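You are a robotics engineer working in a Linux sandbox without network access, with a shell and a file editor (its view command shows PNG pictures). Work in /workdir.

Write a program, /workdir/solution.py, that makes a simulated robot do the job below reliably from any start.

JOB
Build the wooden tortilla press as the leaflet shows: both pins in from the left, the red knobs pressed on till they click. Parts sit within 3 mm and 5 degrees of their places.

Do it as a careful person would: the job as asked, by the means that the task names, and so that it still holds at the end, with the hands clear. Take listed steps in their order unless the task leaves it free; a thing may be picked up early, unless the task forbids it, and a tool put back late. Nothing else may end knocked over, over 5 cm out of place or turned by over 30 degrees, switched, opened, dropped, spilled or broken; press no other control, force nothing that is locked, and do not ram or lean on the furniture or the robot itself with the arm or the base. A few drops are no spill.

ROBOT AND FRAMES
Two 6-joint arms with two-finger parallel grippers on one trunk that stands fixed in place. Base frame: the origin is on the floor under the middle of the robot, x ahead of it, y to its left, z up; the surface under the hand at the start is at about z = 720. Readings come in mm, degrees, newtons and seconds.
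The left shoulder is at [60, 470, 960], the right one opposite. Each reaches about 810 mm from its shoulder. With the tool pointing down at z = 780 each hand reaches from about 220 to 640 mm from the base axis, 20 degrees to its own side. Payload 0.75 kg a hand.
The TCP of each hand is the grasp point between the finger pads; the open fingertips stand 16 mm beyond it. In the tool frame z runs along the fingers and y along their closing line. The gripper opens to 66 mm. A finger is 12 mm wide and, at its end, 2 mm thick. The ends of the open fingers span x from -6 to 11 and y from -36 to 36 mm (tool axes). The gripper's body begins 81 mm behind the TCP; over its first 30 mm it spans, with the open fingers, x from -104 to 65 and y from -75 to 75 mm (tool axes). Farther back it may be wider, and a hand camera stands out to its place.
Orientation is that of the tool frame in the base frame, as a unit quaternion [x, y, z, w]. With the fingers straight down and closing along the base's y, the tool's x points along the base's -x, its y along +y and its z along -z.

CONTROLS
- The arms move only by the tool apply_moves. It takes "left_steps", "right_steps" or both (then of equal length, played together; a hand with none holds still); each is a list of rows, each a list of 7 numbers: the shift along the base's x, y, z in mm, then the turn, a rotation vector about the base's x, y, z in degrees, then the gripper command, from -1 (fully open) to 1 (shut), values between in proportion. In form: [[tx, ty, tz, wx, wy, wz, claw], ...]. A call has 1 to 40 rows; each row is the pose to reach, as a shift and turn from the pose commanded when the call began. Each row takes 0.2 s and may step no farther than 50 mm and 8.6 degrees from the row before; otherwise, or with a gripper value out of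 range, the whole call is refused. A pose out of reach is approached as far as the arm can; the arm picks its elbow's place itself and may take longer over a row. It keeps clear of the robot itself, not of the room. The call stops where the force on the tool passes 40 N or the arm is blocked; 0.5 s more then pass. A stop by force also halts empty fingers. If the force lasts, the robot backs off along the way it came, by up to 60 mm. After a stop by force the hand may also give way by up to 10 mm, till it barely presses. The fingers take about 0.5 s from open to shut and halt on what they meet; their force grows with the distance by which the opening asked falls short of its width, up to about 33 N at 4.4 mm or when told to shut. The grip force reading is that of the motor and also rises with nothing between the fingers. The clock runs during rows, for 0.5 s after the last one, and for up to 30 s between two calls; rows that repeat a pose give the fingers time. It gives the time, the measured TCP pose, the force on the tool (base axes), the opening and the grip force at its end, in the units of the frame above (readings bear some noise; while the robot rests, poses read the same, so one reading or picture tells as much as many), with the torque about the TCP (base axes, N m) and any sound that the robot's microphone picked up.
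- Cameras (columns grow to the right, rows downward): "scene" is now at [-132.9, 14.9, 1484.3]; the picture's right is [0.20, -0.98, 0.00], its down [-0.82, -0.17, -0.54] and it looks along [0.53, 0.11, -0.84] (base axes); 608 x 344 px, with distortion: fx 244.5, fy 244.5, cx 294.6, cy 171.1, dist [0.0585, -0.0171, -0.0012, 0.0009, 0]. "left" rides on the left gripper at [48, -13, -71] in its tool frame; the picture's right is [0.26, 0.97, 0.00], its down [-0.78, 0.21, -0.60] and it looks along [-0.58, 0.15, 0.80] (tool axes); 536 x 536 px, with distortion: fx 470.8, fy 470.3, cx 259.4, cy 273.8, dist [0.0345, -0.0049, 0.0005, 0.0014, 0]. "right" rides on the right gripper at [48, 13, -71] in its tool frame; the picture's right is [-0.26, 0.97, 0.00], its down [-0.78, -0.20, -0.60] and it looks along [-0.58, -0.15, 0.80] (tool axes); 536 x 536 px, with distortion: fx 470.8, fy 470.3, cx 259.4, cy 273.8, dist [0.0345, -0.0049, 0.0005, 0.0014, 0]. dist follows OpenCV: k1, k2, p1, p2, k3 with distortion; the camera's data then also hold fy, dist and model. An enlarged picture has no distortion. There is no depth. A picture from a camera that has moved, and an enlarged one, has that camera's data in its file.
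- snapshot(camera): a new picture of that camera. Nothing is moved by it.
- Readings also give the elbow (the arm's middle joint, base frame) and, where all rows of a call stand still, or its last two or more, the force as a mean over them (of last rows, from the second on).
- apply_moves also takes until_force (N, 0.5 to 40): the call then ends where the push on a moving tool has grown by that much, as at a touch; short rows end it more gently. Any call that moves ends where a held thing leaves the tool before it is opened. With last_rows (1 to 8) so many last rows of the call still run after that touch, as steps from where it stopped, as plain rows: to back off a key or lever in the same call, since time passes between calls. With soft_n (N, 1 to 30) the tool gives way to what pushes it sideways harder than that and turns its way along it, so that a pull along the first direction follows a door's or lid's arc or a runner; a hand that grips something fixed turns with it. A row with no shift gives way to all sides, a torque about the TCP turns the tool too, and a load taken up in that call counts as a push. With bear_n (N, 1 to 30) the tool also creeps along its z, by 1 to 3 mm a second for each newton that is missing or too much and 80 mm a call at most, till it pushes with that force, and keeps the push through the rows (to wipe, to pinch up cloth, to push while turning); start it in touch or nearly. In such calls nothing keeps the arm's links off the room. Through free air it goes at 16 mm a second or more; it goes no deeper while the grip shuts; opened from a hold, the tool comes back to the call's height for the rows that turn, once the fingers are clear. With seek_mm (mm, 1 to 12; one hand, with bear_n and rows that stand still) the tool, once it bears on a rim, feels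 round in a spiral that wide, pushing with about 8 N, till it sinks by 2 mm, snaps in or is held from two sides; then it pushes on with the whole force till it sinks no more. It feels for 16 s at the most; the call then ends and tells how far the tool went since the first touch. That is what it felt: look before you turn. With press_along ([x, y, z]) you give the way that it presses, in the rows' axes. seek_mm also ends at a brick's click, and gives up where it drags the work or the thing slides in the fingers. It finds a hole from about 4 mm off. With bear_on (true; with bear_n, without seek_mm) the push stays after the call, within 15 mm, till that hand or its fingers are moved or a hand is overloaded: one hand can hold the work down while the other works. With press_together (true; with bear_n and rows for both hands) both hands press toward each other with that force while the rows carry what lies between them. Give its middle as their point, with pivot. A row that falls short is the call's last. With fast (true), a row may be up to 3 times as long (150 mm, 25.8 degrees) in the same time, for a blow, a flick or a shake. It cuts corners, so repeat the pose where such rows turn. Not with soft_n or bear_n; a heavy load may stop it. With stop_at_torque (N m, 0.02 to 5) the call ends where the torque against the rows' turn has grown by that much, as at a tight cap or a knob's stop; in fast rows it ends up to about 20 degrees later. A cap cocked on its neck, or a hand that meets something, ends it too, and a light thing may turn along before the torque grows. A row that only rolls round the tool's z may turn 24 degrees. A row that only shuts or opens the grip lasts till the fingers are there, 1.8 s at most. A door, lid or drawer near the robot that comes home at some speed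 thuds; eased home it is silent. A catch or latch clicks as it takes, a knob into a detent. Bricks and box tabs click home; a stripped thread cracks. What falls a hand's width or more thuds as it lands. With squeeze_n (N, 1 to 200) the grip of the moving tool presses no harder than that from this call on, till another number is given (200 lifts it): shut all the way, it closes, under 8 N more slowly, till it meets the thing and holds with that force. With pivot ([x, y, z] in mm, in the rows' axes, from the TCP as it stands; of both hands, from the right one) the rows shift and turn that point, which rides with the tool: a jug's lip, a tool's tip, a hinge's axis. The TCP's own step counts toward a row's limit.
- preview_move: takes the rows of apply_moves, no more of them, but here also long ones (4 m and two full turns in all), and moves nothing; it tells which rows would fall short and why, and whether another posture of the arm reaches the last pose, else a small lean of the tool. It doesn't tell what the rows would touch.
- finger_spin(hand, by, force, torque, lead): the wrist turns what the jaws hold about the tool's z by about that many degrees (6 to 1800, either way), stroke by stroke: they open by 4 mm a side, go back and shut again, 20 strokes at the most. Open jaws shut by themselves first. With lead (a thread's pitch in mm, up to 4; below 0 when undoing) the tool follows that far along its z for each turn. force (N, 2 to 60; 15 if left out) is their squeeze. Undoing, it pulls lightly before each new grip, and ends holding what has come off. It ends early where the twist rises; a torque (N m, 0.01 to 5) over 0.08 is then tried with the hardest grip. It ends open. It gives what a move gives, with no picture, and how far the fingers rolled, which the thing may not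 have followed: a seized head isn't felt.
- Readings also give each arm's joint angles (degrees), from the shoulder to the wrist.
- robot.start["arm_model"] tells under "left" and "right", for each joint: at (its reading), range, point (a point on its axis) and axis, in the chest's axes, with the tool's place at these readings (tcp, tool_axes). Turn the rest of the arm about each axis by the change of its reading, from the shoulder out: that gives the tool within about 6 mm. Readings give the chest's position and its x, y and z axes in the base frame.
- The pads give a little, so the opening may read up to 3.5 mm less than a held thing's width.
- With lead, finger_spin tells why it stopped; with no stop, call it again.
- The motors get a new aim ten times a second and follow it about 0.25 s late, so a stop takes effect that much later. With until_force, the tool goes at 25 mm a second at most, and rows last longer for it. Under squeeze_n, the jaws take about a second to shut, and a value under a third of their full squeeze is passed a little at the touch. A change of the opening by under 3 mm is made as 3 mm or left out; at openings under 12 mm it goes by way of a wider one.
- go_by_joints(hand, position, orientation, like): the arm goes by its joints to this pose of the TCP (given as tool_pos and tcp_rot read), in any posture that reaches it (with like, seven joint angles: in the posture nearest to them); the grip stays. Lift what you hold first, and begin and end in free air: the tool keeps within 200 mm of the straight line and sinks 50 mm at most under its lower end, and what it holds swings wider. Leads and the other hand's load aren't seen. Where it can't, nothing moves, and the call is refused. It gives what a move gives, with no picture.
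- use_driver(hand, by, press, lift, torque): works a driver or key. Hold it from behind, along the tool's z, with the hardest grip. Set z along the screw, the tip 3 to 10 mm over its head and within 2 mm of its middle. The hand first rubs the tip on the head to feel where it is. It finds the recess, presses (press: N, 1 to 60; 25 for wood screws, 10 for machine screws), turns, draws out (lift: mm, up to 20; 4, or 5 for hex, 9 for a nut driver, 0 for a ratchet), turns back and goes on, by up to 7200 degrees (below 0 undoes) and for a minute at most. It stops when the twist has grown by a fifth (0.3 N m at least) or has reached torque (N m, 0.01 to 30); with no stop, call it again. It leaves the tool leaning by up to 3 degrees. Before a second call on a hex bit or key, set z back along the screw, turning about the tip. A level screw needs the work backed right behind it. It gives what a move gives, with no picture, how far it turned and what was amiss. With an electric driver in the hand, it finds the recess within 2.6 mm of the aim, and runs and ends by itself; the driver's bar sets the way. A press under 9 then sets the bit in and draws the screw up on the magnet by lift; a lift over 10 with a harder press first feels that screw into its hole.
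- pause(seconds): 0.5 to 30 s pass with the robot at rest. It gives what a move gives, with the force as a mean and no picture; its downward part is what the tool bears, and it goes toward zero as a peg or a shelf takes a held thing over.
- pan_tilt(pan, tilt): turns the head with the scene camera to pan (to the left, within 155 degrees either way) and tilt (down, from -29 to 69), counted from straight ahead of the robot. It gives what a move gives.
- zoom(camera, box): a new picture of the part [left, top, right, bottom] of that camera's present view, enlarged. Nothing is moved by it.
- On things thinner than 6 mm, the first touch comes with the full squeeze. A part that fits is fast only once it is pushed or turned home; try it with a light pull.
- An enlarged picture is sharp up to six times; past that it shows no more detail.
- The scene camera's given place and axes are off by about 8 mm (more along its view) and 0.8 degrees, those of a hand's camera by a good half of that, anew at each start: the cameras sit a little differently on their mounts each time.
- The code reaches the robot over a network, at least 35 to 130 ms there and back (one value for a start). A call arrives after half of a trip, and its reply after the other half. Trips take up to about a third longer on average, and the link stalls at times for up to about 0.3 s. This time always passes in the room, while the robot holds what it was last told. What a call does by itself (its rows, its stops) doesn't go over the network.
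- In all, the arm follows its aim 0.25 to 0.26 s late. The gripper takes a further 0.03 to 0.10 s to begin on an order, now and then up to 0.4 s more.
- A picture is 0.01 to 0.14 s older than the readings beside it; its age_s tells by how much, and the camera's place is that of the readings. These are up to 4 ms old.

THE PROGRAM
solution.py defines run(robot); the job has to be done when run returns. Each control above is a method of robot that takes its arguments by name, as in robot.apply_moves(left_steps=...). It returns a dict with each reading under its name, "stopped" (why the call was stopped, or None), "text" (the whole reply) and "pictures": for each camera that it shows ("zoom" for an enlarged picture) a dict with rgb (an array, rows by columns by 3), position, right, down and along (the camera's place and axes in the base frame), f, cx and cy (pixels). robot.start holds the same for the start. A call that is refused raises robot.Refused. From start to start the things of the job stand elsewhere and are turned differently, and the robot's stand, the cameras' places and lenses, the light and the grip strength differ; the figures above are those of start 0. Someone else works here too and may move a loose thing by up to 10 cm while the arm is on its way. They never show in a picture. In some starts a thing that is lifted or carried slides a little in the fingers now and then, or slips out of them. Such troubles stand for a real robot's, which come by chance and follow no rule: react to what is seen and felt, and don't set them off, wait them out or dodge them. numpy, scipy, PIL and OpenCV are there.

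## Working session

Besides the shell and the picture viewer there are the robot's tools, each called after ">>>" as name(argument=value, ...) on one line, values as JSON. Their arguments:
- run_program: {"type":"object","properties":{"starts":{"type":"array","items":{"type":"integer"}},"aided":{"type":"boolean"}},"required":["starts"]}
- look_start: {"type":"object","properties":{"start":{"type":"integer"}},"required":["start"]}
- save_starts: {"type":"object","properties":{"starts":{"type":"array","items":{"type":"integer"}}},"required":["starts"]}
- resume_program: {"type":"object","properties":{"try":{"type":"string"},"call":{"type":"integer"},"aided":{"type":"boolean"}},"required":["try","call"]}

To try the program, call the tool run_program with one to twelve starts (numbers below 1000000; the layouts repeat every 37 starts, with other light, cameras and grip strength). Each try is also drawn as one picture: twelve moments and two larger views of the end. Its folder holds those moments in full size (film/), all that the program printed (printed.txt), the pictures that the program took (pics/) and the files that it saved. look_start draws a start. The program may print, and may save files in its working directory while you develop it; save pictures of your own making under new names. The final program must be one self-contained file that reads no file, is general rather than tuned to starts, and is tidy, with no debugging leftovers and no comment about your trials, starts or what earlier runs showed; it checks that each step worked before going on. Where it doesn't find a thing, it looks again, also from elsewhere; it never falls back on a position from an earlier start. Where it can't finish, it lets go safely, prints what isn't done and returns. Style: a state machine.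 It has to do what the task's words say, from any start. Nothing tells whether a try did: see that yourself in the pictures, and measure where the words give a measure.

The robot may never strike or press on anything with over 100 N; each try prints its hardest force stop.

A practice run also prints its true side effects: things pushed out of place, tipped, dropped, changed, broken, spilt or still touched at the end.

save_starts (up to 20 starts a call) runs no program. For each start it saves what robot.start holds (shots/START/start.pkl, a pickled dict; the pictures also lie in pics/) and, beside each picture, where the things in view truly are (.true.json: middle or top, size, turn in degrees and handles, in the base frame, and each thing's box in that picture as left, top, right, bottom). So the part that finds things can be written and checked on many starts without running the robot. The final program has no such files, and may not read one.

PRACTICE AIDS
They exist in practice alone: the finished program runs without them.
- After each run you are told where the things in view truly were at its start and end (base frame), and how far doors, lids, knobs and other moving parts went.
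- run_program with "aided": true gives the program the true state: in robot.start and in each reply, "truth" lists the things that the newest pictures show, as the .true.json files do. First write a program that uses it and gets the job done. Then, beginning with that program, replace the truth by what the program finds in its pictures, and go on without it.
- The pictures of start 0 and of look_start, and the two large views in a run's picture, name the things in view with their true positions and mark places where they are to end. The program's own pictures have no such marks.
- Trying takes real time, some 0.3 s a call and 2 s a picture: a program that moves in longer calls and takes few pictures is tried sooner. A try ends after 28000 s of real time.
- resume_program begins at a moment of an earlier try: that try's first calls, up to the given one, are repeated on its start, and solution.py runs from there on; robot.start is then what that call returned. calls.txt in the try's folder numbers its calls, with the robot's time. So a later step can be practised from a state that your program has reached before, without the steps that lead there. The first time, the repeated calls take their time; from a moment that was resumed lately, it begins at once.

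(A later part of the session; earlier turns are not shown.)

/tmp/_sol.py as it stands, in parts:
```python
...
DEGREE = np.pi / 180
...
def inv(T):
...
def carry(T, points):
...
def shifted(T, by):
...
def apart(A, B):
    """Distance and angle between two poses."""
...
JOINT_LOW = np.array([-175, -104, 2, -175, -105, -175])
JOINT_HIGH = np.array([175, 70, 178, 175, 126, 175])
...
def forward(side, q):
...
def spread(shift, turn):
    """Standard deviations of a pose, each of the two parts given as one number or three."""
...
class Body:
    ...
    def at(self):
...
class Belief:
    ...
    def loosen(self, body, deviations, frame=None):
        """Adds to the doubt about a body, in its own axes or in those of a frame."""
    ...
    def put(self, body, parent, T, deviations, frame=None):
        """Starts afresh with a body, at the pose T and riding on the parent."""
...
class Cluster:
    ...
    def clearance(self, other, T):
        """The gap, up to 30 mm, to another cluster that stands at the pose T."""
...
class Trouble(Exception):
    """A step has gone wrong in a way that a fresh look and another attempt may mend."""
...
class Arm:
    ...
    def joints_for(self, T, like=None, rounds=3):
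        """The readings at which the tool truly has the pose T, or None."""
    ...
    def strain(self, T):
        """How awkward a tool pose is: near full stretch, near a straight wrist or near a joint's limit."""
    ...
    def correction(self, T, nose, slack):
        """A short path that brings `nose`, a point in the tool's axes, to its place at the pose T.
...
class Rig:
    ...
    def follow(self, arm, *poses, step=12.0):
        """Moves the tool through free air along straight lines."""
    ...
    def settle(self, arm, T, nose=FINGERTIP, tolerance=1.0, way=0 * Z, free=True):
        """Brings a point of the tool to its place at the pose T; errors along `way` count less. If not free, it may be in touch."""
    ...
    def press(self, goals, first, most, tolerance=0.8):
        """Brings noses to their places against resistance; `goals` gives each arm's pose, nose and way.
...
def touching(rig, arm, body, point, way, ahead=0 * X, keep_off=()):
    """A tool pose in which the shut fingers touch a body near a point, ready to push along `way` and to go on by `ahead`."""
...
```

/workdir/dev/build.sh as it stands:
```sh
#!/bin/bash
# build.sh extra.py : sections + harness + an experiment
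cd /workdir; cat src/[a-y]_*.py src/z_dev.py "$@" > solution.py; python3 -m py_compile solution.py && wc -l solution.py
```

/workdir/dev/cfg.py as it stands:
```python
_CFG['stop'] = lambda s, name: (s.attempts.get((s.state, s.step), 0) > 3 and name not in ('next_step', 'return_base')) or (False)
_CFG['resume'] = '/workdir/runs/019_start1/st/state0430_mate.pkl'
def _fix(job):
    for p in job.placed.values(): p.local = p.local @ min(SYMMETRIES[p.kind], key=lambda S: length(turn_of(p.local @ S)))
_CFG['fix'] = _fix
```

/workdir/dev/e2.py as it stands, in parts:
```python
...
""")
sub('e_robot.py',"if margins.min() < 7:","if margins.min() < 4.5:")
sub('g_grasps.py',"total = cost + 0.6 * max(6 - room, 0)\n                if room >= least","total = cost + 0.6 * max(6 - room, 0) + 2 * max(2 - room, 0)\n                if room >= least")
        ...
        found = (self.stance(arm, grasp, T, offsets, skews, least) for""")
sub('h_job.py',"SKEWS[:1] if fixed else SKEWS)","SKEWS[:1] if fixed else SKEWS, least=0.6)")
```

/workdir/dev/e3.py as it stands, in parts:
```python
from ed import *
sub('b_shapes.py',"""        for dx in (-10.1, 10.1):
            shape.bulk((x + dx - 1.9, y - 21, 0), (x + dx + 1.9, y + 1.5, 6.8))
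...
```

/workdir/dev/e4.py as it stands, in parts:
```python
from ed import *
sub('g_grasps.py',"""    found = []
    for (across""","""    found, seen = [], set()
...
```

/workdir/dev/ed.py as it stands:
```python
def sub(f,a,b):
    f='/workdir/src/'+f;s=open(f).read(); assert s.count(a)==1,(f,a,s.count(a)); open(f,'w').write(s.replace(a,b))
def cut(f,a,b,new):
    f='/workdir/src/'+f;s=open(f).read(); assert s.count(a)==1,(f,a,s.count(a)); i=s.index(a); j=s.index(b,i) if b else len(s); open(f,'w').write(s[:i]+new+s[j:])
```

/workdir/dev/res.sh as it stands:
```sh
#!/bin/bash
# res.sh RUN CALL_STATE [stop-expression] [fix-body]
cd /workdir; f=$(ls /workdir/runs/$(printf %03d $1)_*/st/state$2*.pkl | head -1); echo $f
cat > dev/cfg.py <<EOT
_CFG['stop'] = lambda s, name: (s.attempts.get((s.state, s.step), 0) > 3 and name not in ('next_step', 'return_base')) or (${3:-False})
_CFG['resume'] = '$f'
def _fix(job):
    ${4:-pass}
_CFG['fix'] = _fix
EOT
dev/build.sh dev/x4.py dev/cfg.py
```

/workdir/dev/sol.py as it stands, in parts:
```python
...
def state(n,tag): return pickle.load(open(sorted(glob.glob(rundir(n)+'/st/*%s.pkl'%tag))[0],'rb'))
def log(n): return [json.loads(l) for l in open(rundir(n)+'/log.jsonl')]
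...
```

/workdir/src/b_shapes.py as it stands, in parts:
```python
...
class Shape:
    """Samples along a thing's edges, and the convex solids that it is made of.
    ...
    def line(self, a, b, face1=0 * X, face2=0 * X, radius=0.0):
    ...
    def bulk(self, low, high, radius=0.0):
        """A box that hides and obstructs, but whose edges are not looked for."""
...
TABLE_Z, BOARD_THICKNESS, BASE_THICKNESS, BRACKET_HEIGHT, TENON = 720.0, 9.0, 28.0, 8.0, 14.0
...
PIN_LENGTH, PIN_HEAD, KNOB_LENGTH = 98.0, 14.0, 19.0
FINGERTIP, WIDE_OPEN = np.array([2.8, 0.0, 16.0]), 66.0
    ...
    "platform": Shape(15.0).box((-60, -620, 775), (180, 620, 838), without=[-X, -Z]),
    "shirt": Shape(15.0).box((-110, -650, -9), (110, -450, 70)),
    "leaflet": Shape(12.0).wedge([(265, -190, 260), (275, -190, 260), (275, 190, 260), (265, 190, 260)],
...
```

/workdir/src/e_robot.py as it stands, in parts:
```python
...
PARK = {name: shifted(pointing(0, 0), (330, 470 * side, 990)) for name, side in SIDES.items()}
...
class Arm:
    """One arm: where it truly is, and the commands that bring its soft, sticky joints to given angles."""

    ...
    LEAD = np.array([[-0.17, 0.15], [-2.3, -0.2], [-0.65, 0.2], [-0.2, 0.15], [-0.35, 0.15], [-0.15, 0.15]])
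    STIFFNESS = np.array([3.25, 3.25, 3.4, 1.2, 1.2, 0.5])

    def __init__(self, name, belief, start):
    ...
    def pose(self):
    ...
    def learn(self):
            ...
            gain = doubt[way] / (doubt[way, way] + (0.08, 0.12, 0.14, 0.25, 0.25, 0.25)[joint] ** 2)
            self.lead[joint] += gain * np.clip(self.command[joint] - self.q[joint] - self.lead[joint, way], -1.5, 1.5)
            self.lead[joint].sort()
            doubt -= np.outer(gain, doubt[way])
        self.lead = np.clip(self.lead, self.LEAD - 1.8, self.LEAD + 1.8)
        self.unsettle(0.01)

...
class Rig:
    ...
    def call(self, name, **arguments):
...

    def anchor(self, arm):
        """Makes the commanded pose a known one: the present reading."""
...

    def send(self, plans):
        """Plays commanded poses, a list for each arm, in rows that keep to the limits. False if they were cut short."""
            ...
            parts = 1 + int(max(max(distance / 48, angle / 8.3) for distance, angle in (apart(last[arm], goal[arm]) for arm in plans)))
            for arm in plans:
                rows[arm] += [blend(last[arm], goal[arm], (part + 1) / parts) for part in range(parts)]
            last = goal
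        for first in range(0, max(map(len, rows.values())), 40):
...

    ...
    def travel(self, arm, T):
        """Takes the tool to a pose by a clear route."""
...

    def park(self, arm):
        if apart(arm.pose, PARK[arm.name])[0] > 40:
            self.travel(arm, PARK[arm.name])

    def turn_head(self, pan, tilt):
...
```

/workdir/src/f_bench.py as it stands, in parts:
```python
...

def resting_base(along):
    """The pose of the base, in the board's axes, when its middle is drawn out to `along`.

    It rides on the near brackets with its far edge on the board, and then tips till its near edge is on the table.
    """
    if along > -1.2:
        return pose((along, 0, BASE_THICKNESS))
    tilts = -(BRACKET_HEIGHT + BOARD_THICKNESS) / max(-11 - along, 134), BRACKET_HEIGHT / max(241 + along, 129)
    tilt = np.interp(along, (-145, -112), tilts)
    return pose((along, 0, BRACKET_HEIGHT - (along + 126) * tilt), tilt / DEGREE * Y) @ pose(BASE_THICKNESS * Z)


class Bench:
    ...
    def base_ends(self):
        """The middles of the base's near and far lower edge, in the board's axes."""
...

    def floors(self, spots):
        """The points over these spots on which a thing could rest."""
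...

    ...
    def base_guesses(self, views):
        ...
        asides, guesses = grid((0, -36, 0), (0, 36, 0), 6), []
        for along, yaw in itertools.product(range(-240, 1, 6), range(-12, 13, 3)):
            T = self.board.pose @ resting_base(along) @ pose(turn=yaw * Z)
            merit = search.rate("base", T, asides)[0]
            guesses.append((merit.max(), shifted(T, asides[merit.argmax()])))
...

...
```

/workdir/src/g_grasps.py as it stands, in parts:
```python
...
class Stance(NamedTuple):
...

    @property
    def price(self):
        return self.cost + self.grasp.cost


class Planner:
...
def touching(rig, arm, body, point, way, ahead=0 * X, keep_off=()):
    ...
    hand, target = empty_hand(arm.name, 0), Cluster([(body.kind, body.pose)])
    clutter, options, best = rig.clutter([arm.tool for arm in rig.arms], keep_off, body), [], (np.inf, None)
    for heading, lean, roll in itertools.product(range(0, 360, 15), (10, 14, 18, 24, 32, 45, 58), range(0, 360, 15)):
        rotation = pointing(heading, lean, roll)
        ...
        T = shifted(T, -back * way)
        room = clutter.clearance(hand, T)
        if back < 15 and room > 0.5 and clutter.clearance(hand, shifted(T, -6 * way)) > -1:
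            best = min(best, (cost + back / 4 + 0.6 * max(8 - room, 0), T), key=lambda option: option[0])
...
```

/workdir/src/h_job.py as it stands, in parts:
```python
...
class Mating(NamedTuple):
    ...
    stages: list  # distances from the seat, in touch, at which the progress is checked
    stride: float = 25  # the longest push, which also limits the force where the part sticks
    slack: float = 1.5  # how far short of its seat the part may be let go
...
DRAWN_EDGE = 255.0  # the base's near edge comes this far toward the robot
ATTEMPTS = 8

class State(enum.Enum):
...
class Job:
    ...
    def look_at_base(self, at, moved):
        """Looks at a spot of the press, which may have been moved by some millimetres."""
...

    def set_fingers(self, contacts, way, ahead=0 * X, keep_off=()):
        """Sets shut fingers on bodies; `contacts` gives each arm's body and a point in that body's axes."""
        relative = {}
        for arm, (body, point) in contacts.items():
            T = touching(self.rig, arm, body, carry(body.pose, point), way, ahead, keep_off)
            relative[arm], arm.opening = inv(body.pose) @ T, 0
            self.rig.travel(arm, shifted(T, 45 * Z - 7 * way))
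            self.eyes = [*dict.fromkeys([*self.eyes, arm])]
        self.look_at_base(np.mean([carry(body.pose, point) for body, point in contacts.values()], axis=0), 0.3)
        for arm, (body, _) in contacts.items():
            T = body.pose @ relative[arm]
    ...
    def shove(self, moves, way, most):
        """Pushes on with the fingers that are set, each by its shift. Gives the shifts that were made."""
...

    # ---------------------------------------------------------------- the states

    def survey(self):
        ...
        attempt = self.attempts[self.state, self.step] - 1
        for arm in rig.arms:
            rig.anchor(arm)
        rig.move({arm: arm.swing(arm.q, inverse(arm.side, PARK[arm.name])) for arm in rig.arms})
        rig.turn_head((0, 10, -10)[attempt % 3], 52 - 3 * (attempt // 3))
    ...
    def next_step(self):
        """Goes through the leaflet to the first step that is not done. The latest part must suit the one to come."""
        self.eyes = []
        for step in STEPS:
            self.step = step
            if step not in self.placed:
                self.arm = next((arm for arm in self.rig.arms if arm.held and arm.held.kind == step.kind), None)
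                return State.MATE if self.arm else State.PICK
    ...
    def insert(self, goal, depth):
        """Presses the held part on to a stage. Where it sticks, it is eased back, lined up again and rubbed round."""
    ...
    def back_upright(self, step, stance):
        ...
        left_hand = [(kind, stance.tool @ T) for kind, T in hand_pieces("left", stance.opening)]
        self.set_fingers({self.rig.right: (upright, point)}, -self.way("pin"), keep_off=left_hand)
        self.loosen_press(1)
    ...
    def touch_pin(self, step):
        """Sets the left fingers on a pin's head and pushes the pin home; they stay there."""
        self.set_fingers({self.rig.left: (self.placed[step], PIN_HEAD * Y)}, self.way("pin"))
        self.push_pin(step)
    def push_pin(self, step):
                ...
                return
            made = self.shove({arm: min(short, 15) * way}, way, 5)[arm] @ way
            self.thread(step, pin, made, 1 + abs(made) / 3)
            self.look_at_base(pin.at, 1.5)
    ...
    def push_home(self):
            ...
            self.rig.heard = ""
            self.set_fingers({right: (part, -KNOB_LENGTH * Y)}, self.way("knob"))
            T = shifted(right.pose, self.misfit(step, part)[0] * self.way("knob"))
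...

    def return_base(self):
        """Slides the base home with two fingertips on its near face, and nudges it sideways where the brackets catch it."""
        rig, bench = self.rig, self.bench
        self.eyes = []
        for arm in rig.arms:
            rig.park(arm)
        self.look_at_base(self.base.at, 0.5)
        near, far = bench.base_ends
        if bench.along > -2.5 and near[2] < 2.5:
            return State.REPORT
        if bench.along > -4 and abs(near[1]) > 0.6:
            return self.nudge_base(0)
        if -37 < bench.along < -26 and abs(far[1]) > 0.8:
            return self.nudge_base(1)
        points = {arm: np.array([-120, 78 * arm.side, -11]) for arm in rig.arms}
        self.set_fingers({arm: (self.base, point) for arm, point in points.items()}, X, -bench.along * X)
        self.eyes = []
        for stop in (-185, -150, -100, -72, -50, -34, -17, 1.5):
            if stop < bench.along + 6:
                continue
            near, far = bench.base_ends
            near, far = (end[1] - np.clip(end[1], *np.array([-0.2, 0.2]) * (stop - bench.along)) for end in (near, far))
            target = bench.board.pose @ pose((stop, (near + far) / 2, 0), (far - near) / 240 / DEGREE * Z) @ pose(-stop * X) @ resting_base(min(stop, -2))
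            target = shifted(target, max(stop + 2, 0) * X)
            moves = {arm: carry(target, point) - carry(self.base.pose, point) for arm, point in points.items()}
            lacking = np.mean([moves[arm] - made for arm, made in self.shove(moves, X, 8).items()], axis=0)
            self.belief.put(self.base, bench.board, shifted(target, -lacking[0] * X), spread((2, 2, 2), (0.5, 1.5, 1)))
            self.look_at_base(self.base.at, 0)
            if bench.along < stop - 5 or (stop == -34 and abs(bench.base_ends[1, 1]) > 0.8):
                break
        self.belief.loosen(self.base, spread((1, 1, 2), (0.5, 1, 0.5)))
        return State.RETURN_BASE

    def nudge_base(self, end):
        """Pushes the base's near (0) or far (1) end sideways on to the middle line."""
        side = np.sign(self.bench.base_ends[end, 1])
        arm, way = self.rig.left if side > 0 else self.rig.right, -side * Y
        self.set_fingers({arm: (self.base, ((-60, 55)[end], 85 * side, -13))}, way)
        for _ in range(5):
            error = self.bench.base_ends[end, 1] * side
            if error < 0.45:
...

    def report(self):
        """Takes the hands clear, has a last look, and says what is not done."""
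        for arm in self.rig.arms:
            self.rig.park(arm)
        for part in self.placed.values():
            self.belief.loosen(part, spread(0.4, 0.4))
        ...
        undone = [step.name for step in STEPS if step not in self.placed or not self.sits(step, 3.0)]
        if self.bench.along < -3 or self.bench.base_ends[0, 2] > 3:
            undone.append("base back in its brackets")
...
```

```bash
cd /workdir/dev; cat > e1.py <<'E'
from ed import *
sub('f_bench.py','''def resting_base(along):
    """The pose of the base, in the board's axes, when its middle is drawn out to `along`.

    It rides on the near brackets with its far edge on the board, and then tips till its near edge is on the table.
    """
    if along > -1.2:
        return pose((along, 0, BASE_THICKNESS))
    tilts = -(BRACKET_HEIGHT + BOARD_THICKNESS) / max(-11 - along, 134), BRACKET_HEIGHT / max(241 + along, 129)
    tilt = np.interp(along, (-145, -112), tilts)
''','''def resting_base(along, tipping=(-145, -112)):
    """The pose of the base, in the board's axes, when its middle is drawn out to `along`.

    It rides on the near brackets with its far edge on the board, and tips on the way till its near edge is on the table.
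    """
    if along > -1.2:
        return pose((along, 0, BASE_THICKNESS))
    tilts = -(BRACKET_HEIGHT + BOARD_THICKNESS) / max(-11 - along, 100), BRACKET_HEIGHT / max(241 + along, 100)
    tilt = np.interp(along, tipping, tilts)
''')
sub('f_bench.py','''        for along, yaw in itertools.product(range(-240, 1, 6), range(-12, 13, 3)):
            T = self.board.pose @ resting_base(along) @ pose(turn=yaw * Z)
''','''        track = [*(resting_base(along, (-110, -109)) for along in range(-240, -110, 6)),
                 *(resting_base(along, (-146, -145)) for along in range(-144, 1, 6))]
        for rest, yaw in itertools.product(track, range(-12, 13, 3)):
            T = self.board.pose @ rest @ pose(turn=yaw * Z)
''')
cut('h_job.py','''        points = {arm: np.array([-120, 78 * arm.side, -11]) for arm in rig.arms}''','''    def nudge_base''','''        # The near edge lies on the table at first, and rises above the fingertips when the base tips on to the board.
        height = 8 if near[2] < -3 else 21
        points = {arm: np.array([-120, 78 * arm.side, height - near[2] - BASE_THICKNESS]) for arm in rig.arms}
        self.set_fingers({arm: (self.base, point) for arm, point in points.items()}, X, min(-bench.along, 110) * X)
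        self.eyes = []
        for stop in (-185, -150, -110, -90, -70, -50, -34, -17, 1.5):
            if stop < bench.along + 6:
                continue
            near, far = (end[1] - np.clip(end[1], *np.array([-0.2, 0.2]) * (stop - bench.along)) for end in bench.base_ends)
            heading = pose((stop, (near + far) / 2, 0), (far - near) / 240 / DEGREE * Z) @ pose(-stop * X)
            target = shifted(bench.board.pose @ heading @ resting_base(min(stop, -2)), max(stop + 2, 0) * X)
            moves = {arm: carry(target, point) - carry(self.base.pose, point) for arm, point in points.items()}
            for arm, move in moves.items():
                move[2] = bench.board.at[2] + height - carry(arm.pose, FINGERTIP)[2]
            lacking = np.mean([moves[arm] - made for arm, made in self.shove(moves, X, 8).items()], axis=0)
            self.belief.put(self.base, bench.board, shifted(target, -lacking[0] * X), spread((2.5, 2, 2), (0.5, 1.5, 1)))
            self.look_at_base(self.base.at, 0)
            near, far = bench.base_ends
            if bench.along < stop - 5 or near[2] > height or (stop == -34 and abs(far[1]) > 0.8):
                break
        self.belief.loosen(self.base, spread((1, 1, 2), (0.5, 1, 0.5)))
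        return State.RETURN_BASE

''')
sub('h_job.py','''        self.eyes = []
        for arm in rig.arms:
            rig.park(arm)
        self.look_at_base(self.base.at, 0.5)
        near, far''','''        self.eyes = []
        rig.park(*rig.arms)
        self.look_at_base(self.base.at, 0.5)
        near, far''')
sub('h_job.py','''        for arm in self.rig.arms:
            self.rig.park(arm)
        for part in self.placed.values():''','''        self.rig.park(*self.rig.arms)
        for part in self.placed.values():''')
sub('h_job.py','''        relative = {}
        for arm, (body, point) in contacts.items():
            T = touching(self.rig, arm, body, carry(body.pose, point), way, ahead, keep_off)
''','''        relative, between = {}, np.mean([carry(body.pose, point) for body, point in contacts.values()], axis=0)
        for arm, (body, point) in contacts.items():
            screen = [("screen", pose(between, (90 - 90 * arm.side) * Z))] * (len(contacts) - 1)
            T = touching(self.rig, arm, body, carry(body.pose, point), way, ahead, [*keep_off, *screen])
''')
sub('h_job.py','''        self.look_at_base(np.mean([carry(body.pose, point) for body, point in contacts.values()], axis=0), 0.3)
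        for arm, (body, _) in contacts.items():''','''        self.look_at_base(between, 0.3)
        for arm, (body, _) in contacts.items():''')
sub('h_job.py','''        self.look_at_base(np.mean([carry(body.pose, point) for body, point in contacts.values()], axis=0), 0.3)
        self.rig.press''','''        self.look_at_base(between, 0.3)
        self.rig.press''')
sub('h_job.py','''        """Sets shut fingers on bodies; `contacts` gives each arm's body and a point in that body's axes."""''',
'''        """Sets shut fingers on bodies; `contacts` gives each arm's body and a point in that body's axes.

        Two hands keep to their own sides of a screen thought between them.
        """''')
sub('b_shapes.py','''    "shirt": Shape''','''    "screen": Shape().bulk((-400, -200, -100), (400, 8, 400)),
    "shirt": Shape''')
sub('e_robot.py','''    def park(self, arm):
        if apart(arm.pose, PARK[arm.name])[0] > 40:
            self.travel(arm, PARK[arm.name])
''','''    def park(self, *arms):
        """Takes hands to their places at the sides. One that is hemmed in tries again when the other has gone."""
        for turn, arm in enumerate([*arms, *arms[:-1]]):
            try:
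                if apart(arm.pose, PARK[arm.name])[0] > 40:
                    self.travel(arm, PARK[arm.name])
            except Trouble:
                if turn >= len(arms) - 1:
                    raise
''')
cut('e_robot.py','''    def anchor(self, arm):''','''    def send''','''    def anchor(self):
        """Makes the commanded poses known ones, which hold the arms where they are."""
        for arm in self.arms:
            q = np.clip(arm.q + arm.lead.mean(axis=1), JOINT_LOW, JOINT_HIGH)
            arm.aim, arm.sense = forward(arm.side, q), np.zeros(6, int)
            try:
                self.call("go_by_joints", hand=arm.name, position=arm.aim[:3, 3].tolist(), like=np.insert(q, 2, 0).tolist(),
                          orientation=Rotation.from_matrix(arm.aim[:3, :3]).as_quat().tolist())
            except self.robot.Refused:
                arm.aim = forward(arm.side, arm.q)  # A call that was stopped leaves the command about there.

''')
sub('e_robot.py','''                for arm in plans:
                    self.anchor(arm)
                return False''','''                self.anchor()
                return False''')
sub('h_job.py','''        for arm in rig.arms:
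            rig.anchor(arm)
''','''        rig.anchor()
''')
sub('e_robot.py','''            self.lead[joint] += gain * np.clip(self.command[joint] - self.q[joint] - self.lead[joint, way], -1.5, 1.5)
''','''            surprise, most = self.command[joint] - self.q[joint] - self.lead[joint, way], (0.5, 1.5, 1.0, 1.2, 1.2, 1.2)[joint]
            self.lead[joint] += gain * np.clip(surprise, -most, most)
''')
sub('e_robot.py','''np.clip(self.lead, self.LEAD - 1.8, self.LEAD + 1.8)''','''np.clip(self.lead, self.LEAD - self.LEAD_RANGE, self.LEAD + self.LEAD_RANGE)''')
sub('e_robot.py','''    STIFFNESS = ''','''    LEAD_RANGE = np.array([[1.0], [2.6], [1.9], [1.6], [1.6], [1.6]])
    STIFFNESS = ''')
sub('h_job.py','stride: float = 25 ','stride: float = 6 ')
E
python3 e1.py; grep -n "go_by_joints" /workdir/runs/0{17,18,19,20,21,22,23}*/calls.txt | head -20; python3 - <<'E'
from sol import *
for n in range(17,24):
    L=log(n)
    for a,b in zip(L,L[1:]):
        if b['name']=='go_by_joints':
            s=b['args']['hand']
            print(n,b['n'],s,(a.get('stopped') or '')[:60],a.get(s+'_tool_pos'),b[s+'_tool_pos'])
E
```

```text
/workdir/runs/017_start1/calls.txt:1:1 0.8 s go_by_joints
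/workdir/runs/017_start1/calls.txt:2:2 1.6 s go_by_joints
/workdir/runs/017_start1/calls.txt:32:32 66.8 s go_by_joints
/workdir/runs/018_start1/calls.txt:1:1 0.8 s go_by_joints
/workdir/runs/018_start1/calls.txt:2:2 1.6 s go_by_joints
/workdir/runs/018_start1/calls.txt:33:33 60.1 s go_by_joints
/workdir/runs/018_start1/calls.txt:35:35 62.1 s go_by_joints
/workdir/runs/018_start1/calls.txt:466:466 656.1 s go_by_joints
/workdir/runs/018_start1/calls.txt:467:467 656.9 s go_by_joints
/workdir/runs/018_start1/calls.txt:498:498 699.0 s go_by_joints
/workdir/runs/018_start1/calls.txt:499:499 699.8 s go_by_joints
/workdir/runs/018_start1/calls.txt:531:531 742.2 s go_by_joints
/workdir/runs/018_start1/calls.txt:532:532 743.0 s go_by_joints
/workdir/runs/019_start1/calls.txt:1:1 0.8 s go_by_joints
/workdir/runs/019_start1/calls.txt:2:2 1.6 s go_by_joints
/workdir/runs/019_start1/calls.txt:33:33 60.1 s go_by_joints
/workdir/runs/019_start1/calls.txt:35:35 62.1 s go_by_joints
/workdir/runs/020_start1/calls.txt:1:1 0.8 s go_by_joints
/workdir/runs/020_start1/calls.txt:2:2 1.6 s go_by_joints
/workdir/runs/020_start1/calls.txt:33:33 60.1 s go_by_joints
17 2 right  [316.5, -159.4, 1047.0] [316.4, -159.5, 1046.5]
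17 32 left stopped in row 34 (left hand): the held thing left the tool; [275.4, 35.3, 763.1] [275.1, 36.3, 761.4]
18 2 right  [316.5, -159.4, 1047.0] [316.5, -159.3, 1046.3]
18 33 left stopped in row 6 (left hand): the force on the tool passed i [470.7, 40.2, 768.4] [470.6, 40.5, 767.3]
18 35 left stopped in row 4 (left hand): the force on the tool passed i [470.2, 40.7, 767.2] [470.2, 40.5, 766.2]
18 466 right stopped in row 2 (right hand): the force on the tool passed  [473.5, -69.9, 801.5] [472.8, -70.5, 798.5]
18 467 left  [470.8, 78.6, 806.2] [470.2, 79.1, 803.3]
18 498 right stopped in row 3 (right hand): the force on the tool passed  [475.6, -70.9, 806.2] [475.5, -71.2, 805.7]
18 499 left  [468.6, 78.7, 805.2] [467.9, 79.3, 802.6]
18 531 right stopped in row 4 (right hand): the force on the tool passed  [475.9, -70.9, 806.6] [475.8, -71.3, 806.1]
18 532 left  [472.5, 78.3, 800.4] [471.1, 79.0, 797.4]
22 553 left stopped in row 4 (left hand): the force on the tool passed i [268.6, 51.8, 823.5] [268.6, 52.0, 823.5]
23 680 right stopped in row 7 (right hand): the force on the tool passed  [327.4, -75.4, 764.0] [327.0, -75.7, 763.7]
23 693 left  [318.1, 85.1, 756.6] [317.3, 85.3, 756.2]
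23 695 left  [310.7, 76.5, 779.6] [309.6, 78.2, 777.5]
23 697 left  [306.7, 74.3, 779.3] [306.1, 74.6, 778.4]
23 699 left  [301.9, 71.4, 778.4] [301.4, 71.8, 777.3]
23 701 left  [296.8, 66.3, 780.7] [296.8, 66.8, 779.5]
```

```bash
cd /workdir/dev; cat > t_ret.py <<'E'
from sol import *
job=state(23,'0626_return_base');rig,bench=job.rig,job.bench
b0=bench.board.local.copy()
for bx,by in ((585,10),(535,-40),(585,-40),(535,10)):
  bench.board.local=b0.copy();bench.board.local[:2,3]=bx,by
  for along in (375-bx,-110,-34):
    job.base.local=resting_base(along);near,far=bench.base_ends
    height=8 if near[2]<-3 else 21
    points = {arm: np.array([-120, 78 * arm.side, height - near[2] - BASE_THICKNESS]) for arm in rig.arms}
    between=np.mean([carry(job.base.pose,p) for p in points.values()],axis=0)
    out=[]
    for arm,p in points.items():
        t=time.process_time()
        try:
            T=touching(rig,arm,job.base,carry(job.base.pose,p),X,min(-along,110)*X,[("screen", pose(between, (90 - 90 * arm.side) * Z))])
            out.append('%s z%s q%s %.1f %.1f cpu%.1f'%(arm.name[0],T[:3,2],arm.joints_for(T).round(0),arm.strain(T),arm.strain(shifted(T,min(-along,110)*X)),time.process_time()-t))
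        except Trouble as e: out.append(str(e))
    print(bx,by,along,*out)
E
python3 t_ret.py | sed 's/  */ /g'
```

```text
585 10 -210 l z[-0.06 -0.23 -0.97] q[ 60. 31. 112. 19. 30. -119.] 1.1 0.7 cpu4.8 r z[-0.11 0.39 -0.91] q[ 57. 32. 114. 46. 25. -147.] 2.1 1.1 cpu4.6
585 10 -110 l z[ 0.68 -0.18 -0.71] q[ 67. 37. 115. -97. 35. -113.] 1.3 2.1 cpu3.0 r z[ 0.68 0.18 -0.71] q[ 68. 39. 111. -90. 35. -105.] 1.1 1.8 cpu2.8
585 10 -34 l z[ 0.82 -0.22 -0.53] q[ 61. 45. 109. -118. 44. -69.] 1.2 1.2 cpu2.7 r z[ 0.82 0.22 -0.53] q[ 62. 46. 105. -112. 43. -75.] 1.1 1.2 cpu2.5
535 -40 -160 l z[-0.08 -0.3 -0.95] q[ 62. 36. 103. 23. 31. -120.] 1.0 0.7 cpu4.8 r z[-0.11 0.39 -0.91] q[ 53. 28. 124. 55. 23. -161.] 3.4 1.5 cpu5.0
535 -40 -110 l z[ 0.29 -0.29 -0.91] q[ 64. 34. 106. -25. 19. 88.] 2.3 1.1 cpu4.1 r z[ 0.18 0.68 -0.71] q[ 45. 31. 134. 140. 33. -0.] 1.6 1.3 cpu4.8
535 -40 -34 l z[ 0.68 -0.18 -0.71] q[ 67. 43. 101. -85. 35. -113.] 1.2 1.3 cpu2.4 r z[ 0.68 0.18 -0.71] q[ 61. 36. 119. -104. 33. -95.] 1.4 1.6 cpu2.5
585 -40 -210 l z[-0.08 -0.3 -0.95] q[ 62. 36. 103. 23. 31. -120.] 1.0 0.7 cpu3.8 r z[-0.11 0.39 -0.91] q[ 53. 28. 123. 55. 23. -161.] 3.4 1.5 cpu4.1
585 -40 -110 l z[ 0.68 -0.18 -0.71] q[ 70. 42. 103. -85. 37. -125.] 1.2 1.9 cpu2.2 r z[ 0.68 0.18 -0.71] q[ 65. 35. 121. -103. 35. -93.] 1.2 2.1 cpu2.6
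585 -40 -34 l z[ 0.82 -0.22 -0.53] q[ 64. 49. 98. -107. 42. -80.] 1.2 1.3 cpu1.9 r z[ 0.82 0.22 -0.53] q[ 58. 43. 116. -123. 45. -65.] 1.2 1.3 cpu2.4
535 10 -160 l z[-0.08 -0.3 -0.95] q[ 59. 31. 114. 29. 27. -130.] 1.6 0.9 cpu4.1 r z[-0.11 0.39 -0.91] q[ 57. 32. 114. 46. 25. -147.] 2.1 1.1 cpu4.0
535 10 -110 l z[ 0.22 -0.82 -0.53] q[ 47. 39. 133. 148. 51. -37.] 1.6 1.1 cpu3.7 r z[ 0.22 0.82 -0.53] q[ 49. 39. 130. 151. 49. -38.] 1.7 1.1 cpu3.7
535 10 -34 l z[ 0.68 -0.18 -0.71] q[ 64. 38. 112. -97. 33. -101.] 1.3 1.5 cpu2.6 r z[ 0.68 0.18 -0.71] q[ 65. 40. 108. -91. 34. -108.] 1.3 1.5 cpu2.5
```

```bash
cd /workdir/dev; sed -i 's/\[("screen", pose(between, (90 - 90 \* arm.side) \* Z))\])/[("screen", pose(between, (90 - 90 * arm.side) * Z))]+[(p.kind, shifted(p.pose, 12*X+24*Z)) for p in job.placed.values() if height==8])/; s/for along in (375-bx,-110,-34)/for along in (375-bx,360-bx)/' t_ret.py; python3 t_ret.py | sed 's/  */ /g'; grep -n '"platform"' ../src/*.py | cut -c1-150
```

```text
585 10 -210 the left fingers cannot get at the base the right fingers cannot get at the base
585 10 -225 the left fingers cannot get at the base the right fingers cannot get at the base
535 -40 -160 the left fingers cannot get at the base the right fingers cannot get at the base
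535 -40 -175 the left fingers cannot get at the base the right fingers cannot get at the base
585 -40 -210 the left fingers cannot get at the base the right fingers cannot get at the base
585 -40 -225 the left fingers cannot get at the base the right fingers cannot get at the base
535 10 -160 the left fingers cannot get at the base the right fingers cannot get at the base
535 10 -175 the left fingers cannot get at the base the right fingers cannot get at the base
../src/b_shapes.py:235:    "platform": Shape(15.0).box((-60, -620, 775), (180, 620, 838), without=[-X, -Z]),
../src/e_robot.py:4:MARGINS = {"knuckle": 3, "left": 7, "right": 7, "forearm": 10, "leaflet": 15, "shirt": 10, "platform": 2}
../src/e_robot.py:234:        self.platform = self.belief.add(Body("platform", self.room))
```

```bash
cd /workdir/dev; sed -i 's/for along in (375-bx,360-bx)/for along in (-150,-140)/; s/job.base.local=resting_base(along)/job.base.local=resting_base(along,(-110,-109))/; s/min(-along,110)/40/g' t_ret.py; python3 t_ret.py | sed 's/  */ /g'
```

```text
585 10 -150 l z[ 0.18 -0.68 -0.71] q[ 49. 35. 127. 140. 31. -12.] 1.7 1.7 cpu4.2 r z[ 0.18 0.68 -0.71] q[ 51. 36. 124. 143. 28. -12.] 2.0 2.0 cpu4.1
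585 10 -140 l z[ 0.18 -0.68 -0.71] q[ 47. 35. 126. 137. 30. -10.] 1.7 1.6 cpu4.2 r z[ 0.18 0.68 -0.71] q[ 49. 36. 123. 140. 28. -10.] 2.0 1.9 cpu4.1
535 -40 -150 the left fingers cannot get at the base the right fingers cannot get at the base
535 -40 -140 l z[-0.11 -0.39 -0.91] q[ 57. 37. 104. 38. 30. -63.] 0.7 0.4 cpu4.3 r z[ 0. 0.71 -0.71] q[ 44. 33. 134. 123. 37. -43.] 1.2 1.0 cpu4.4
585 -40 -150 l z[ 0.29 -0.29 -0.91] q[ 64. 36. 105. -24. 18. 42.] 2.2 1.9 cpu4.0 r z[ 0.18 0.68 -0.71] q[ 44. 34. 132. 140. 34. -16.] 1.5 1.5 cpu4.3
585 -40 -140 l z[ 0.46 -0.26 -0.85] q[ 67. 37. 106. -64. 21. 97.] 2.3 2.4 cpu4.0 r z[ 0.18 0.68 -0.71] q[ 43. 34. 131. 137. 33. -15.] 1.5 1.4 cpu4.6
535 10 -150 the left fingers cannot get at the base the right fingers cannot get at the base
535 10 -140 l z[-0.11 -0.39 -0.91] q[ 53. 32. 114. 45. 27. -75.] 1.1 0.7 cpu5.4 r z[ 0. 0.71 -0.71] q[ 51. 35. 126. 124. 33. -37.] 1.4 1.2 cpu5.6
```

```bash
cd /workdir/dev; cat > e2.py <<'E'
from ed import *
sub('b_shapes.py','''    "screen": Shape().bulk((-400, -200, -100), (400, 8, 400)),
''','')
cut('h_job.py','''    def set_fingers(self''','''    # ---------------------------------------------------------------- the states''','''    def set_fingers(self, body, contacts, ahead=0 * X, keep_off=()):
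        """Sets shut fingers on a body; `contacts` gives each arm's point, in the body's axes, and the way it is to push."""
        relative, spot = {}, np.mean([carry(body.pose, point) for point, _ in contacts.values()], axis=0)
        for arm, (point, way) in contacts.items():
            T = touching(self.rig, arm, body, carry(body.pose, point), way, ahead, keep_off)
            relative[arm], arm.opening = inv(body.pose) @ T, 0
            self.rig.travel(arm, shifted(T, 45 * Z - 7 * way))
            self.eyes = [*dict.fromkeys([*self.eyes, arm])]
        self.look_at_base(spot, 0.3)
        for arm, (_, way) in contacts.items():
            T = body.pose @ relative[arm]
            self.note_exit(arm, T, way)
            self.rig.follow(arm, shifted(T, -6 * way), step=8)
            self.rig.settle(arm, shifted(T, -5 * way), way=way)
        self.look_at_base(spot, 0.3)
        self.rig.press({arm: (body.pose @ relative[arm], FINGERTIP, way) for arm, (_, way) in contacts.items()}, 0, 1)

    def note_exit(self, arm, T, way):
        self.exits[arm] = (None, [shifted(T, -6 * way), shifted(T, 45 * Z - 7 * way)])

''')
sub('h_job.py','''self.set_fingers({self.rig.right: (upright, point)}, -self.way("pin"), keep_off=left_hand)''','''self.set_fingers(upright, {self.rig.right: (point, -self.way("pin"))}, keep_off=left_hand)''')
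sub('h_job.py','''self.set_fingers({self.rig.left: (self.placed[step], PIN_HEAD * Y)}, self.way("pin"))''','''self.set_fingers(self.placed[step], {self.rig.left: (PIN_HEAD * Y, self.way("pin"))})''')
sub('h_job.py','''self.set_fingers({right: (part, -KNOB_LENGTH * Y)}, self.way("knob"))''','''self.set_fingers(part, {right: (-KNOB_LENGTH * Y, self.way("knob"))})''')
sub('h_job.py','''            made = self.shove({arm: min(short, 15) * way}, way, 5)[arm] @ way
''','''            before = carry(arm.pose, FINGERTIP)
            self.rig.press({arm: (shifted(arm.pose, min(short, 15) * way), FINGERTIP, way)}, 5 / 3, 5, 0.5)
            self.note_exit(arm, arm.pose, way)
            made = (carry(arm.pose, FINGERTIP) - before) @ way
''')
cut('h_job.py','''    def return_base(self):''','''    def report(self):''','''    def return_base(self):
        """Takes the base by its sides between the fingertips of both hands and slides it home."""
        rig, bench = self.rig, self.bench
        self.eyes = []
        rig.park(*rig.arms)
        self.look_at_base(self.base.at, 0.5)
        if bench.base_is_home:
            return State.REPORT
        contacts = {arm: (np.array([-10, 85 * arm.side, -13]), -arm.side * bench.board.pose[:3, 1]) for arm in rig.arms}
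        self.set_fingers(self.base, contacts, -bench.along * X)
        self.eyes, drag = [], {arm: 1.5 * X - Z for arm in rig.arms}
        try:
            for _ in range(24):
                stop = next(stop for stop in (-180, -148, -108, -70, -35, -24, -12, 0.3) if stop > min(bench.along + 6, 0))
                if bench.along < -27 and abs(bench.base_ends[1, 1]) > 0.8:
                    stop = min(stop, -35)  # The far end has to be in line before it meets the brackets.
                self.slide_base(contacts, bench.board.pose @ resting_base(stop), drag)
                if bench.base_is_home:
                    break
        finally:
            rig.move({arm: arm.line(shifted(arm.pose, -6 * way), step=3) for arm, (_, way) in contacts.items()})
            for arm, (_, way) in contacts.items():
                self.note_exit(arm, arm.pose, way)
            self.belief.loosen(self.base, spread((1, 1, 2), (0.5, 1, 0.5)))
        return State.RETURN_BASE

    def slide_base(self, contacts, target, drag):
        """Slides the squeezed base to a pose. `drag` is the force that each hand needs for that, and is learned on the way."""
        goals = {arm: shifted(arm.pose, carry(target, point) - carry(self.base.pose, point)) for arm, (point, _) in contacts.items()}
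        if not self.rig.move({arm: arm.correction(T, FINGERTIP, 3) for arm, T in goals.items()},
                             {arm: (FINGERTIP, SQUEEZE * way + drag[arm]) for arm, (_, way) in contacts.items()}):
            self.belief.loosen(self.base, spread((15, 3, 2), (1, 2, 2)))
            raise Trouble("the base is stuck")
        left, right = (carry(T, FINGERTIP) - carry(arm.pose, FINGERTIP) for arm, T in goals.items())
        for arm, lacking in zip(goals, (left, right)):
            drag[arm] = np.clip(drag[arm] + 0.5 * np.array([lacking[0], (left[1] + right[1]) / 2, 0]), (-2, -6, -1), (5, 6, -1))
        T = shifted(target @ pose(turn=(left[0] - right[0]) / 170 / DEGREE * Z), -(left + right) / 2)
        self.belief.put(self.base, self.bench.board, T, spread((2.5, 2, 2), (1, 2, 1)))
        self.look_at_base(self.base.at, 0)

''')
sub('h_job.py','''        if self.bench.along < -3 or self.bench.base_ends[0, 2] > 3:''','''        if not self.bench.base_is_home:''')
sub('h_job.py','''ATTEMPTS = 8''','''SQUEEZE = 13.0  # the force in newtons with which the hands hold the base between them
ATTEMPTS = 8''')
sub('f_bench.py','''    def floors(self''','''    @property
    def base_is_home(self):
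        return self.along > -2.5 and self.base_ends[:, 2].max() < 2.5

    def floors(self''')
sub('g_grasps.py','''    clutter, options, best = rig.clutter([arm.tool for arm in rig.arms], keep_off, body), [], (np.inf, None)
''','''    tools, options, best = [arm.tool for arm in rig.arms], [], (np.inf, None)
    clutter, fixed = rig.clutter(tools, keep_off, body), rig.clutter([*tools, body])
''')
sub('g_grasps.py','''        room = clutter.clearance(hand, T)
''','''        room = min([clutter.clearance(hand, T), *(fixed.clearance(hand, shifted(T, ahead * k / 5)) for k in range(1, 6) if ahead.any())])
''')
E
python3 e2.py; cat > t_ret.py <<'E'
from sol import *
job=state(23,'0626_return_base');rig,bench=job.rig,job.bench
b0=bench.board.local.copy()
for bx,by in ((585,10),(535,-40),(585,-40),(535,10)):
  bench.board.local=b0.copy();bench.board.local[:2,3]=bx,by
  for along in (375-bx,-34):
    job.base.local=resting_base(along)
    out=[]
    for arm in rig.arms:
        t=time.process_time()
        try:
            T=touching(rig,arm,job.base,carry(job.base.pose,(-10,85*arm.side,-13)),-arm.side*Y,-along*X)
            out.append('%s z%s y%s q%s %s cpu%.1f'%(arm.name[0],T[:3,2],T[:3,1],arm.joints_for(T).round(0),[round(float(arm.strain(shifted(T,-along*X*k/3))),1) for k in range(4)],time.process_time()-t))
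            out.append(arm.joints_for(shifted(T,-along*X)).round(0))
        except Trouble as e: out.append(str(e))
    print(bx,by,along,*out[:2]);print('      ',*out[2:])
E
python3 t_ret.py | sed 's/  */ /g'
```

```text
585 10 -210 l z[ 0.18 -0.68 -0.71] y[-0.18 0.68 -0.71] q[ 40. 36. 120. 119. 29. -57.] [1.7, 1.2, 0.7, 1.3] cpu2.7 [25. 57. 69. 61. 39. -2.]
 r z[ 0.18 0.68 -0.71] y[-0.07 0.73 0.68] q[ 43. 37. 117. 121. 27. -72.] [2.0, 1.5, 1.0, 1.6] cpu2.3 [ 27. 59. 66. 60. 38. -15.]
585 10 -34 l z[ 0.18 -0.68 -0.71] y[ 0.07 0.73 -0.68] q[ 27. 52. 79. 67. 36. -24.] [0.8, 0.9, 1.0, 1.3] cpu2.1 [ 25. 57. 68. 59. 40. -16.]
 r z[ 0.18 0.68 -0.71] y[-0.07 0.73 0.68] q[ 29. 53. 77. 67. 34. -22.] [1.0, 1.1, 1.3, 1.5] cpu1.7 [ 27. 59. 65. 59. 38. -14.]
535 -40 -160 l z[-0. -0.71 -0.71] y[-1. 0. 0.] q[ 42. 41. 107. 91. 32. 53.] [1.0, 0.7, 0.8, 1.7] cpu2.9 [31. 58. 67. 57. 46. 84.]
 r z[ 0. 0.71 -0.71] y[1. 0. 0.] q[ 32. 36. 119. 94. 37. 38.] [0.7, 0.6, 0.5, 0.8] cpu4.6 [22. 52. 80. 62. 48. 70.]
535 -40 -34 l z[ 0.18 -0.68 -0.71] y[ 0.07 0.73 -0.68] q[ 35. 49. 85. 74. 29. -26.] [1.1, 1.0, 1.0, 1.1] cpu2.9 [ 33. 54. 76. 65. 32. -17.]
 r z[ 0. 0.71 -0.71] y[-0. 0.71 0.71] q[ 24. 48. 88. 67. 46. -25.] [0.4, 0.5, 0.6, 0.7] cpu4.4 [ 22. 53. 77. 62. 49. -19.]
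585 -40 -210 l z[ 0.18 -0.68 -0.71] y[-0.18 0.68 -0.71] q[ 46. 39. 112. 118. 24. -50.] [2.2, 1.6, 1.1, 2.3] cpu2.5 [30. 62. 60. 55. 38. 8.]
 r z[ 0.18 0.68 -0.71] y[-0.07 0.73 0.68] q[ 36. 35. 124. 120. 31. -77.] [1.6, 1.2, 0.7, 1.0] cpu3.4 [ 22. 55. 74. 64. 39. -24.]
585 -40 -34 l z[ 0.18 -0.68 -0.71] y[ 0.07 0.73 -0.68] q[ 32. 56. 71. 61. 34. -14.] [1.2, 1.4, 1.8, 2.4] cpu1.7 [30. 62. 59. 54. 39. -5.]
 r z[ 0.18 0.68 -0.71] y[-0.07 0.73 0.68] q[ 24. 50. 84. 71. 36. -31.] [0.6, 0.7, 0.8, 1.0] cpu3.0 [ 22. 55. 73. 63. 40. -23.]
535 10 -160 l z[-0. -0.71 -0.71] y[-1. 0. 0.] q[ 36. 38. 114. 93. 35. 44.] [0.8, 0.6, 0.6, 1.1] cpu3.9 [26. 54. 75. 60. 47. 76.]
 r z[ 0. 0.85 -0.53] y[-0.87 0.26 0.42] q[ 35. 44. 113. 108. 48. -122.] [1.5, 1.3, 1.4, 2.2] cpu3.2 [ 24. 59. 73. 79. 53. -90.]
535 10 -34 l z[-0. -0.71 -0.71] y[-0. 0.71 -0.71] q[ 27. 50. 83. 64. 45. -19.] [0.5, 0.6, 0.8, 1.0] cpu3.0 [ 25. 55. 73. 59. 49. -13.]
 r z[ 0. 0.71 -0.71] y[-0. 0.71 0.71] q[ 29. 52. 80. 65. 44. -18.] [0.6, 0.8, 0.9, 1.2] cpu2.8 [ 27. 56. 70. 60. 48. -11.]
```

```bash
cd /workdir; dev/res.sh 23 0626_return_base
```

```text
/workdir/runs/023_start1/st/state0626_return_base.pkl
2423 solution.py
```

>>> resume_program(try="023_start1", call=626)

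```text
start 1: the program ran to its end; ended at 1562 s after 373 calls; force stops 0; side effects: none; picture: runs/024_start1/film.png
truly, at the start (base frame, mm): hinge block middle [732.0, 252.0, 749.0], turned -5.0 degrees; hinge block middle [619.0, 305.0, 758.0], turned -90.0 degrees; lever post middle [551.0, 305.0, 776.0], turned -90.0 degrees; lever post middle [492.0, 264.0, 776.0], turned 70.0 degrees; press lid middle [586.0, -320.0, 753.0], turned -90.0 degrees; pressure bar middle [614.0, 436.0, 736.0], turned -104.0 degrees; press lever middle [586.0, -185.0, 741.0], turned -90.0 degrees; steel pin middle [625.0, 194.0, 745.0], turned -2.0 degrees; steel pin middle [545.0, 194.0, 745.0], turned -2.0 degrees; red knob middle [625.0, -125.0, 743.0], turned -94.0 degrees; red knob middle [545.0, -125.0, 743.0], turned -93.0 degrees; press base middle [585.0, 10.0, 743.0], turned -90.0 degrees; tortilla press board middle [585.0, 10.0, 733.0], turned -90.0 degrees
truly, at the end (base frame, mm): hinge block middle [482.0, 60.0, 783.0], turned -87.0 degrees; hinge block middle [485.0, -3.0, 783.0], turned -87.0 degrees; lever post middle [285.0, -12.0, 783.0], turned -84.0 degrees; lever post middle [282.0, 43.0, 783.0], turned 95.0 degrees; press lid middle [398.0, 24.0, 784.0], turned -87.0 degrees; pressure bar middle [371.0, 23.0, 803.0], turned -87.0 degrees; press lever middle [380.0, 28.0, 823.0], turned -83.0 degrees; steel pin middle [280.0, 19.0, 813.0], turned -175.0 degrees; steel pin middle [482.0, 32.0, 795.0], turned -175.0 degrees; red knob middle [285.0, -37.0, 813.0], turned -175.0 degrees; red knob middle [485.0, -24.0, 795.0], turned 1.0 degrees; yellow t-shirt middle [585.0, -532.0, 758.0], its own corners (two of the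 hem, then the upper outer ends) [[587.0, -605.0, 721.0], [577.0, -544.0, 721.0], [671.0, -477.0, 721.0], [505.0, -586.0, 721.0]], the middle of its top edge [587.0, -452.0, 732.0], 18% lying open
return_base (lever knob): a pose is out of the left arm's reach
return_base (lever knob): a pose is out of the left arm's reach
return_base (lever knob): a pose is out of the left arm's reach
return_base (lever knob): a pose is out of the left arm's reach
return_base (lever knob): a pose is out of the left arm's reach
return_base (lever knob): a pose is out of the left arm's reach
return_base (lever knob): a pose is out of the left arm's reach
return_base (lever knob): a pose is out of the left arm's reach
Not done: right lever post, left lever post, lever, lever pin, lever knob, base back in its brackets
```

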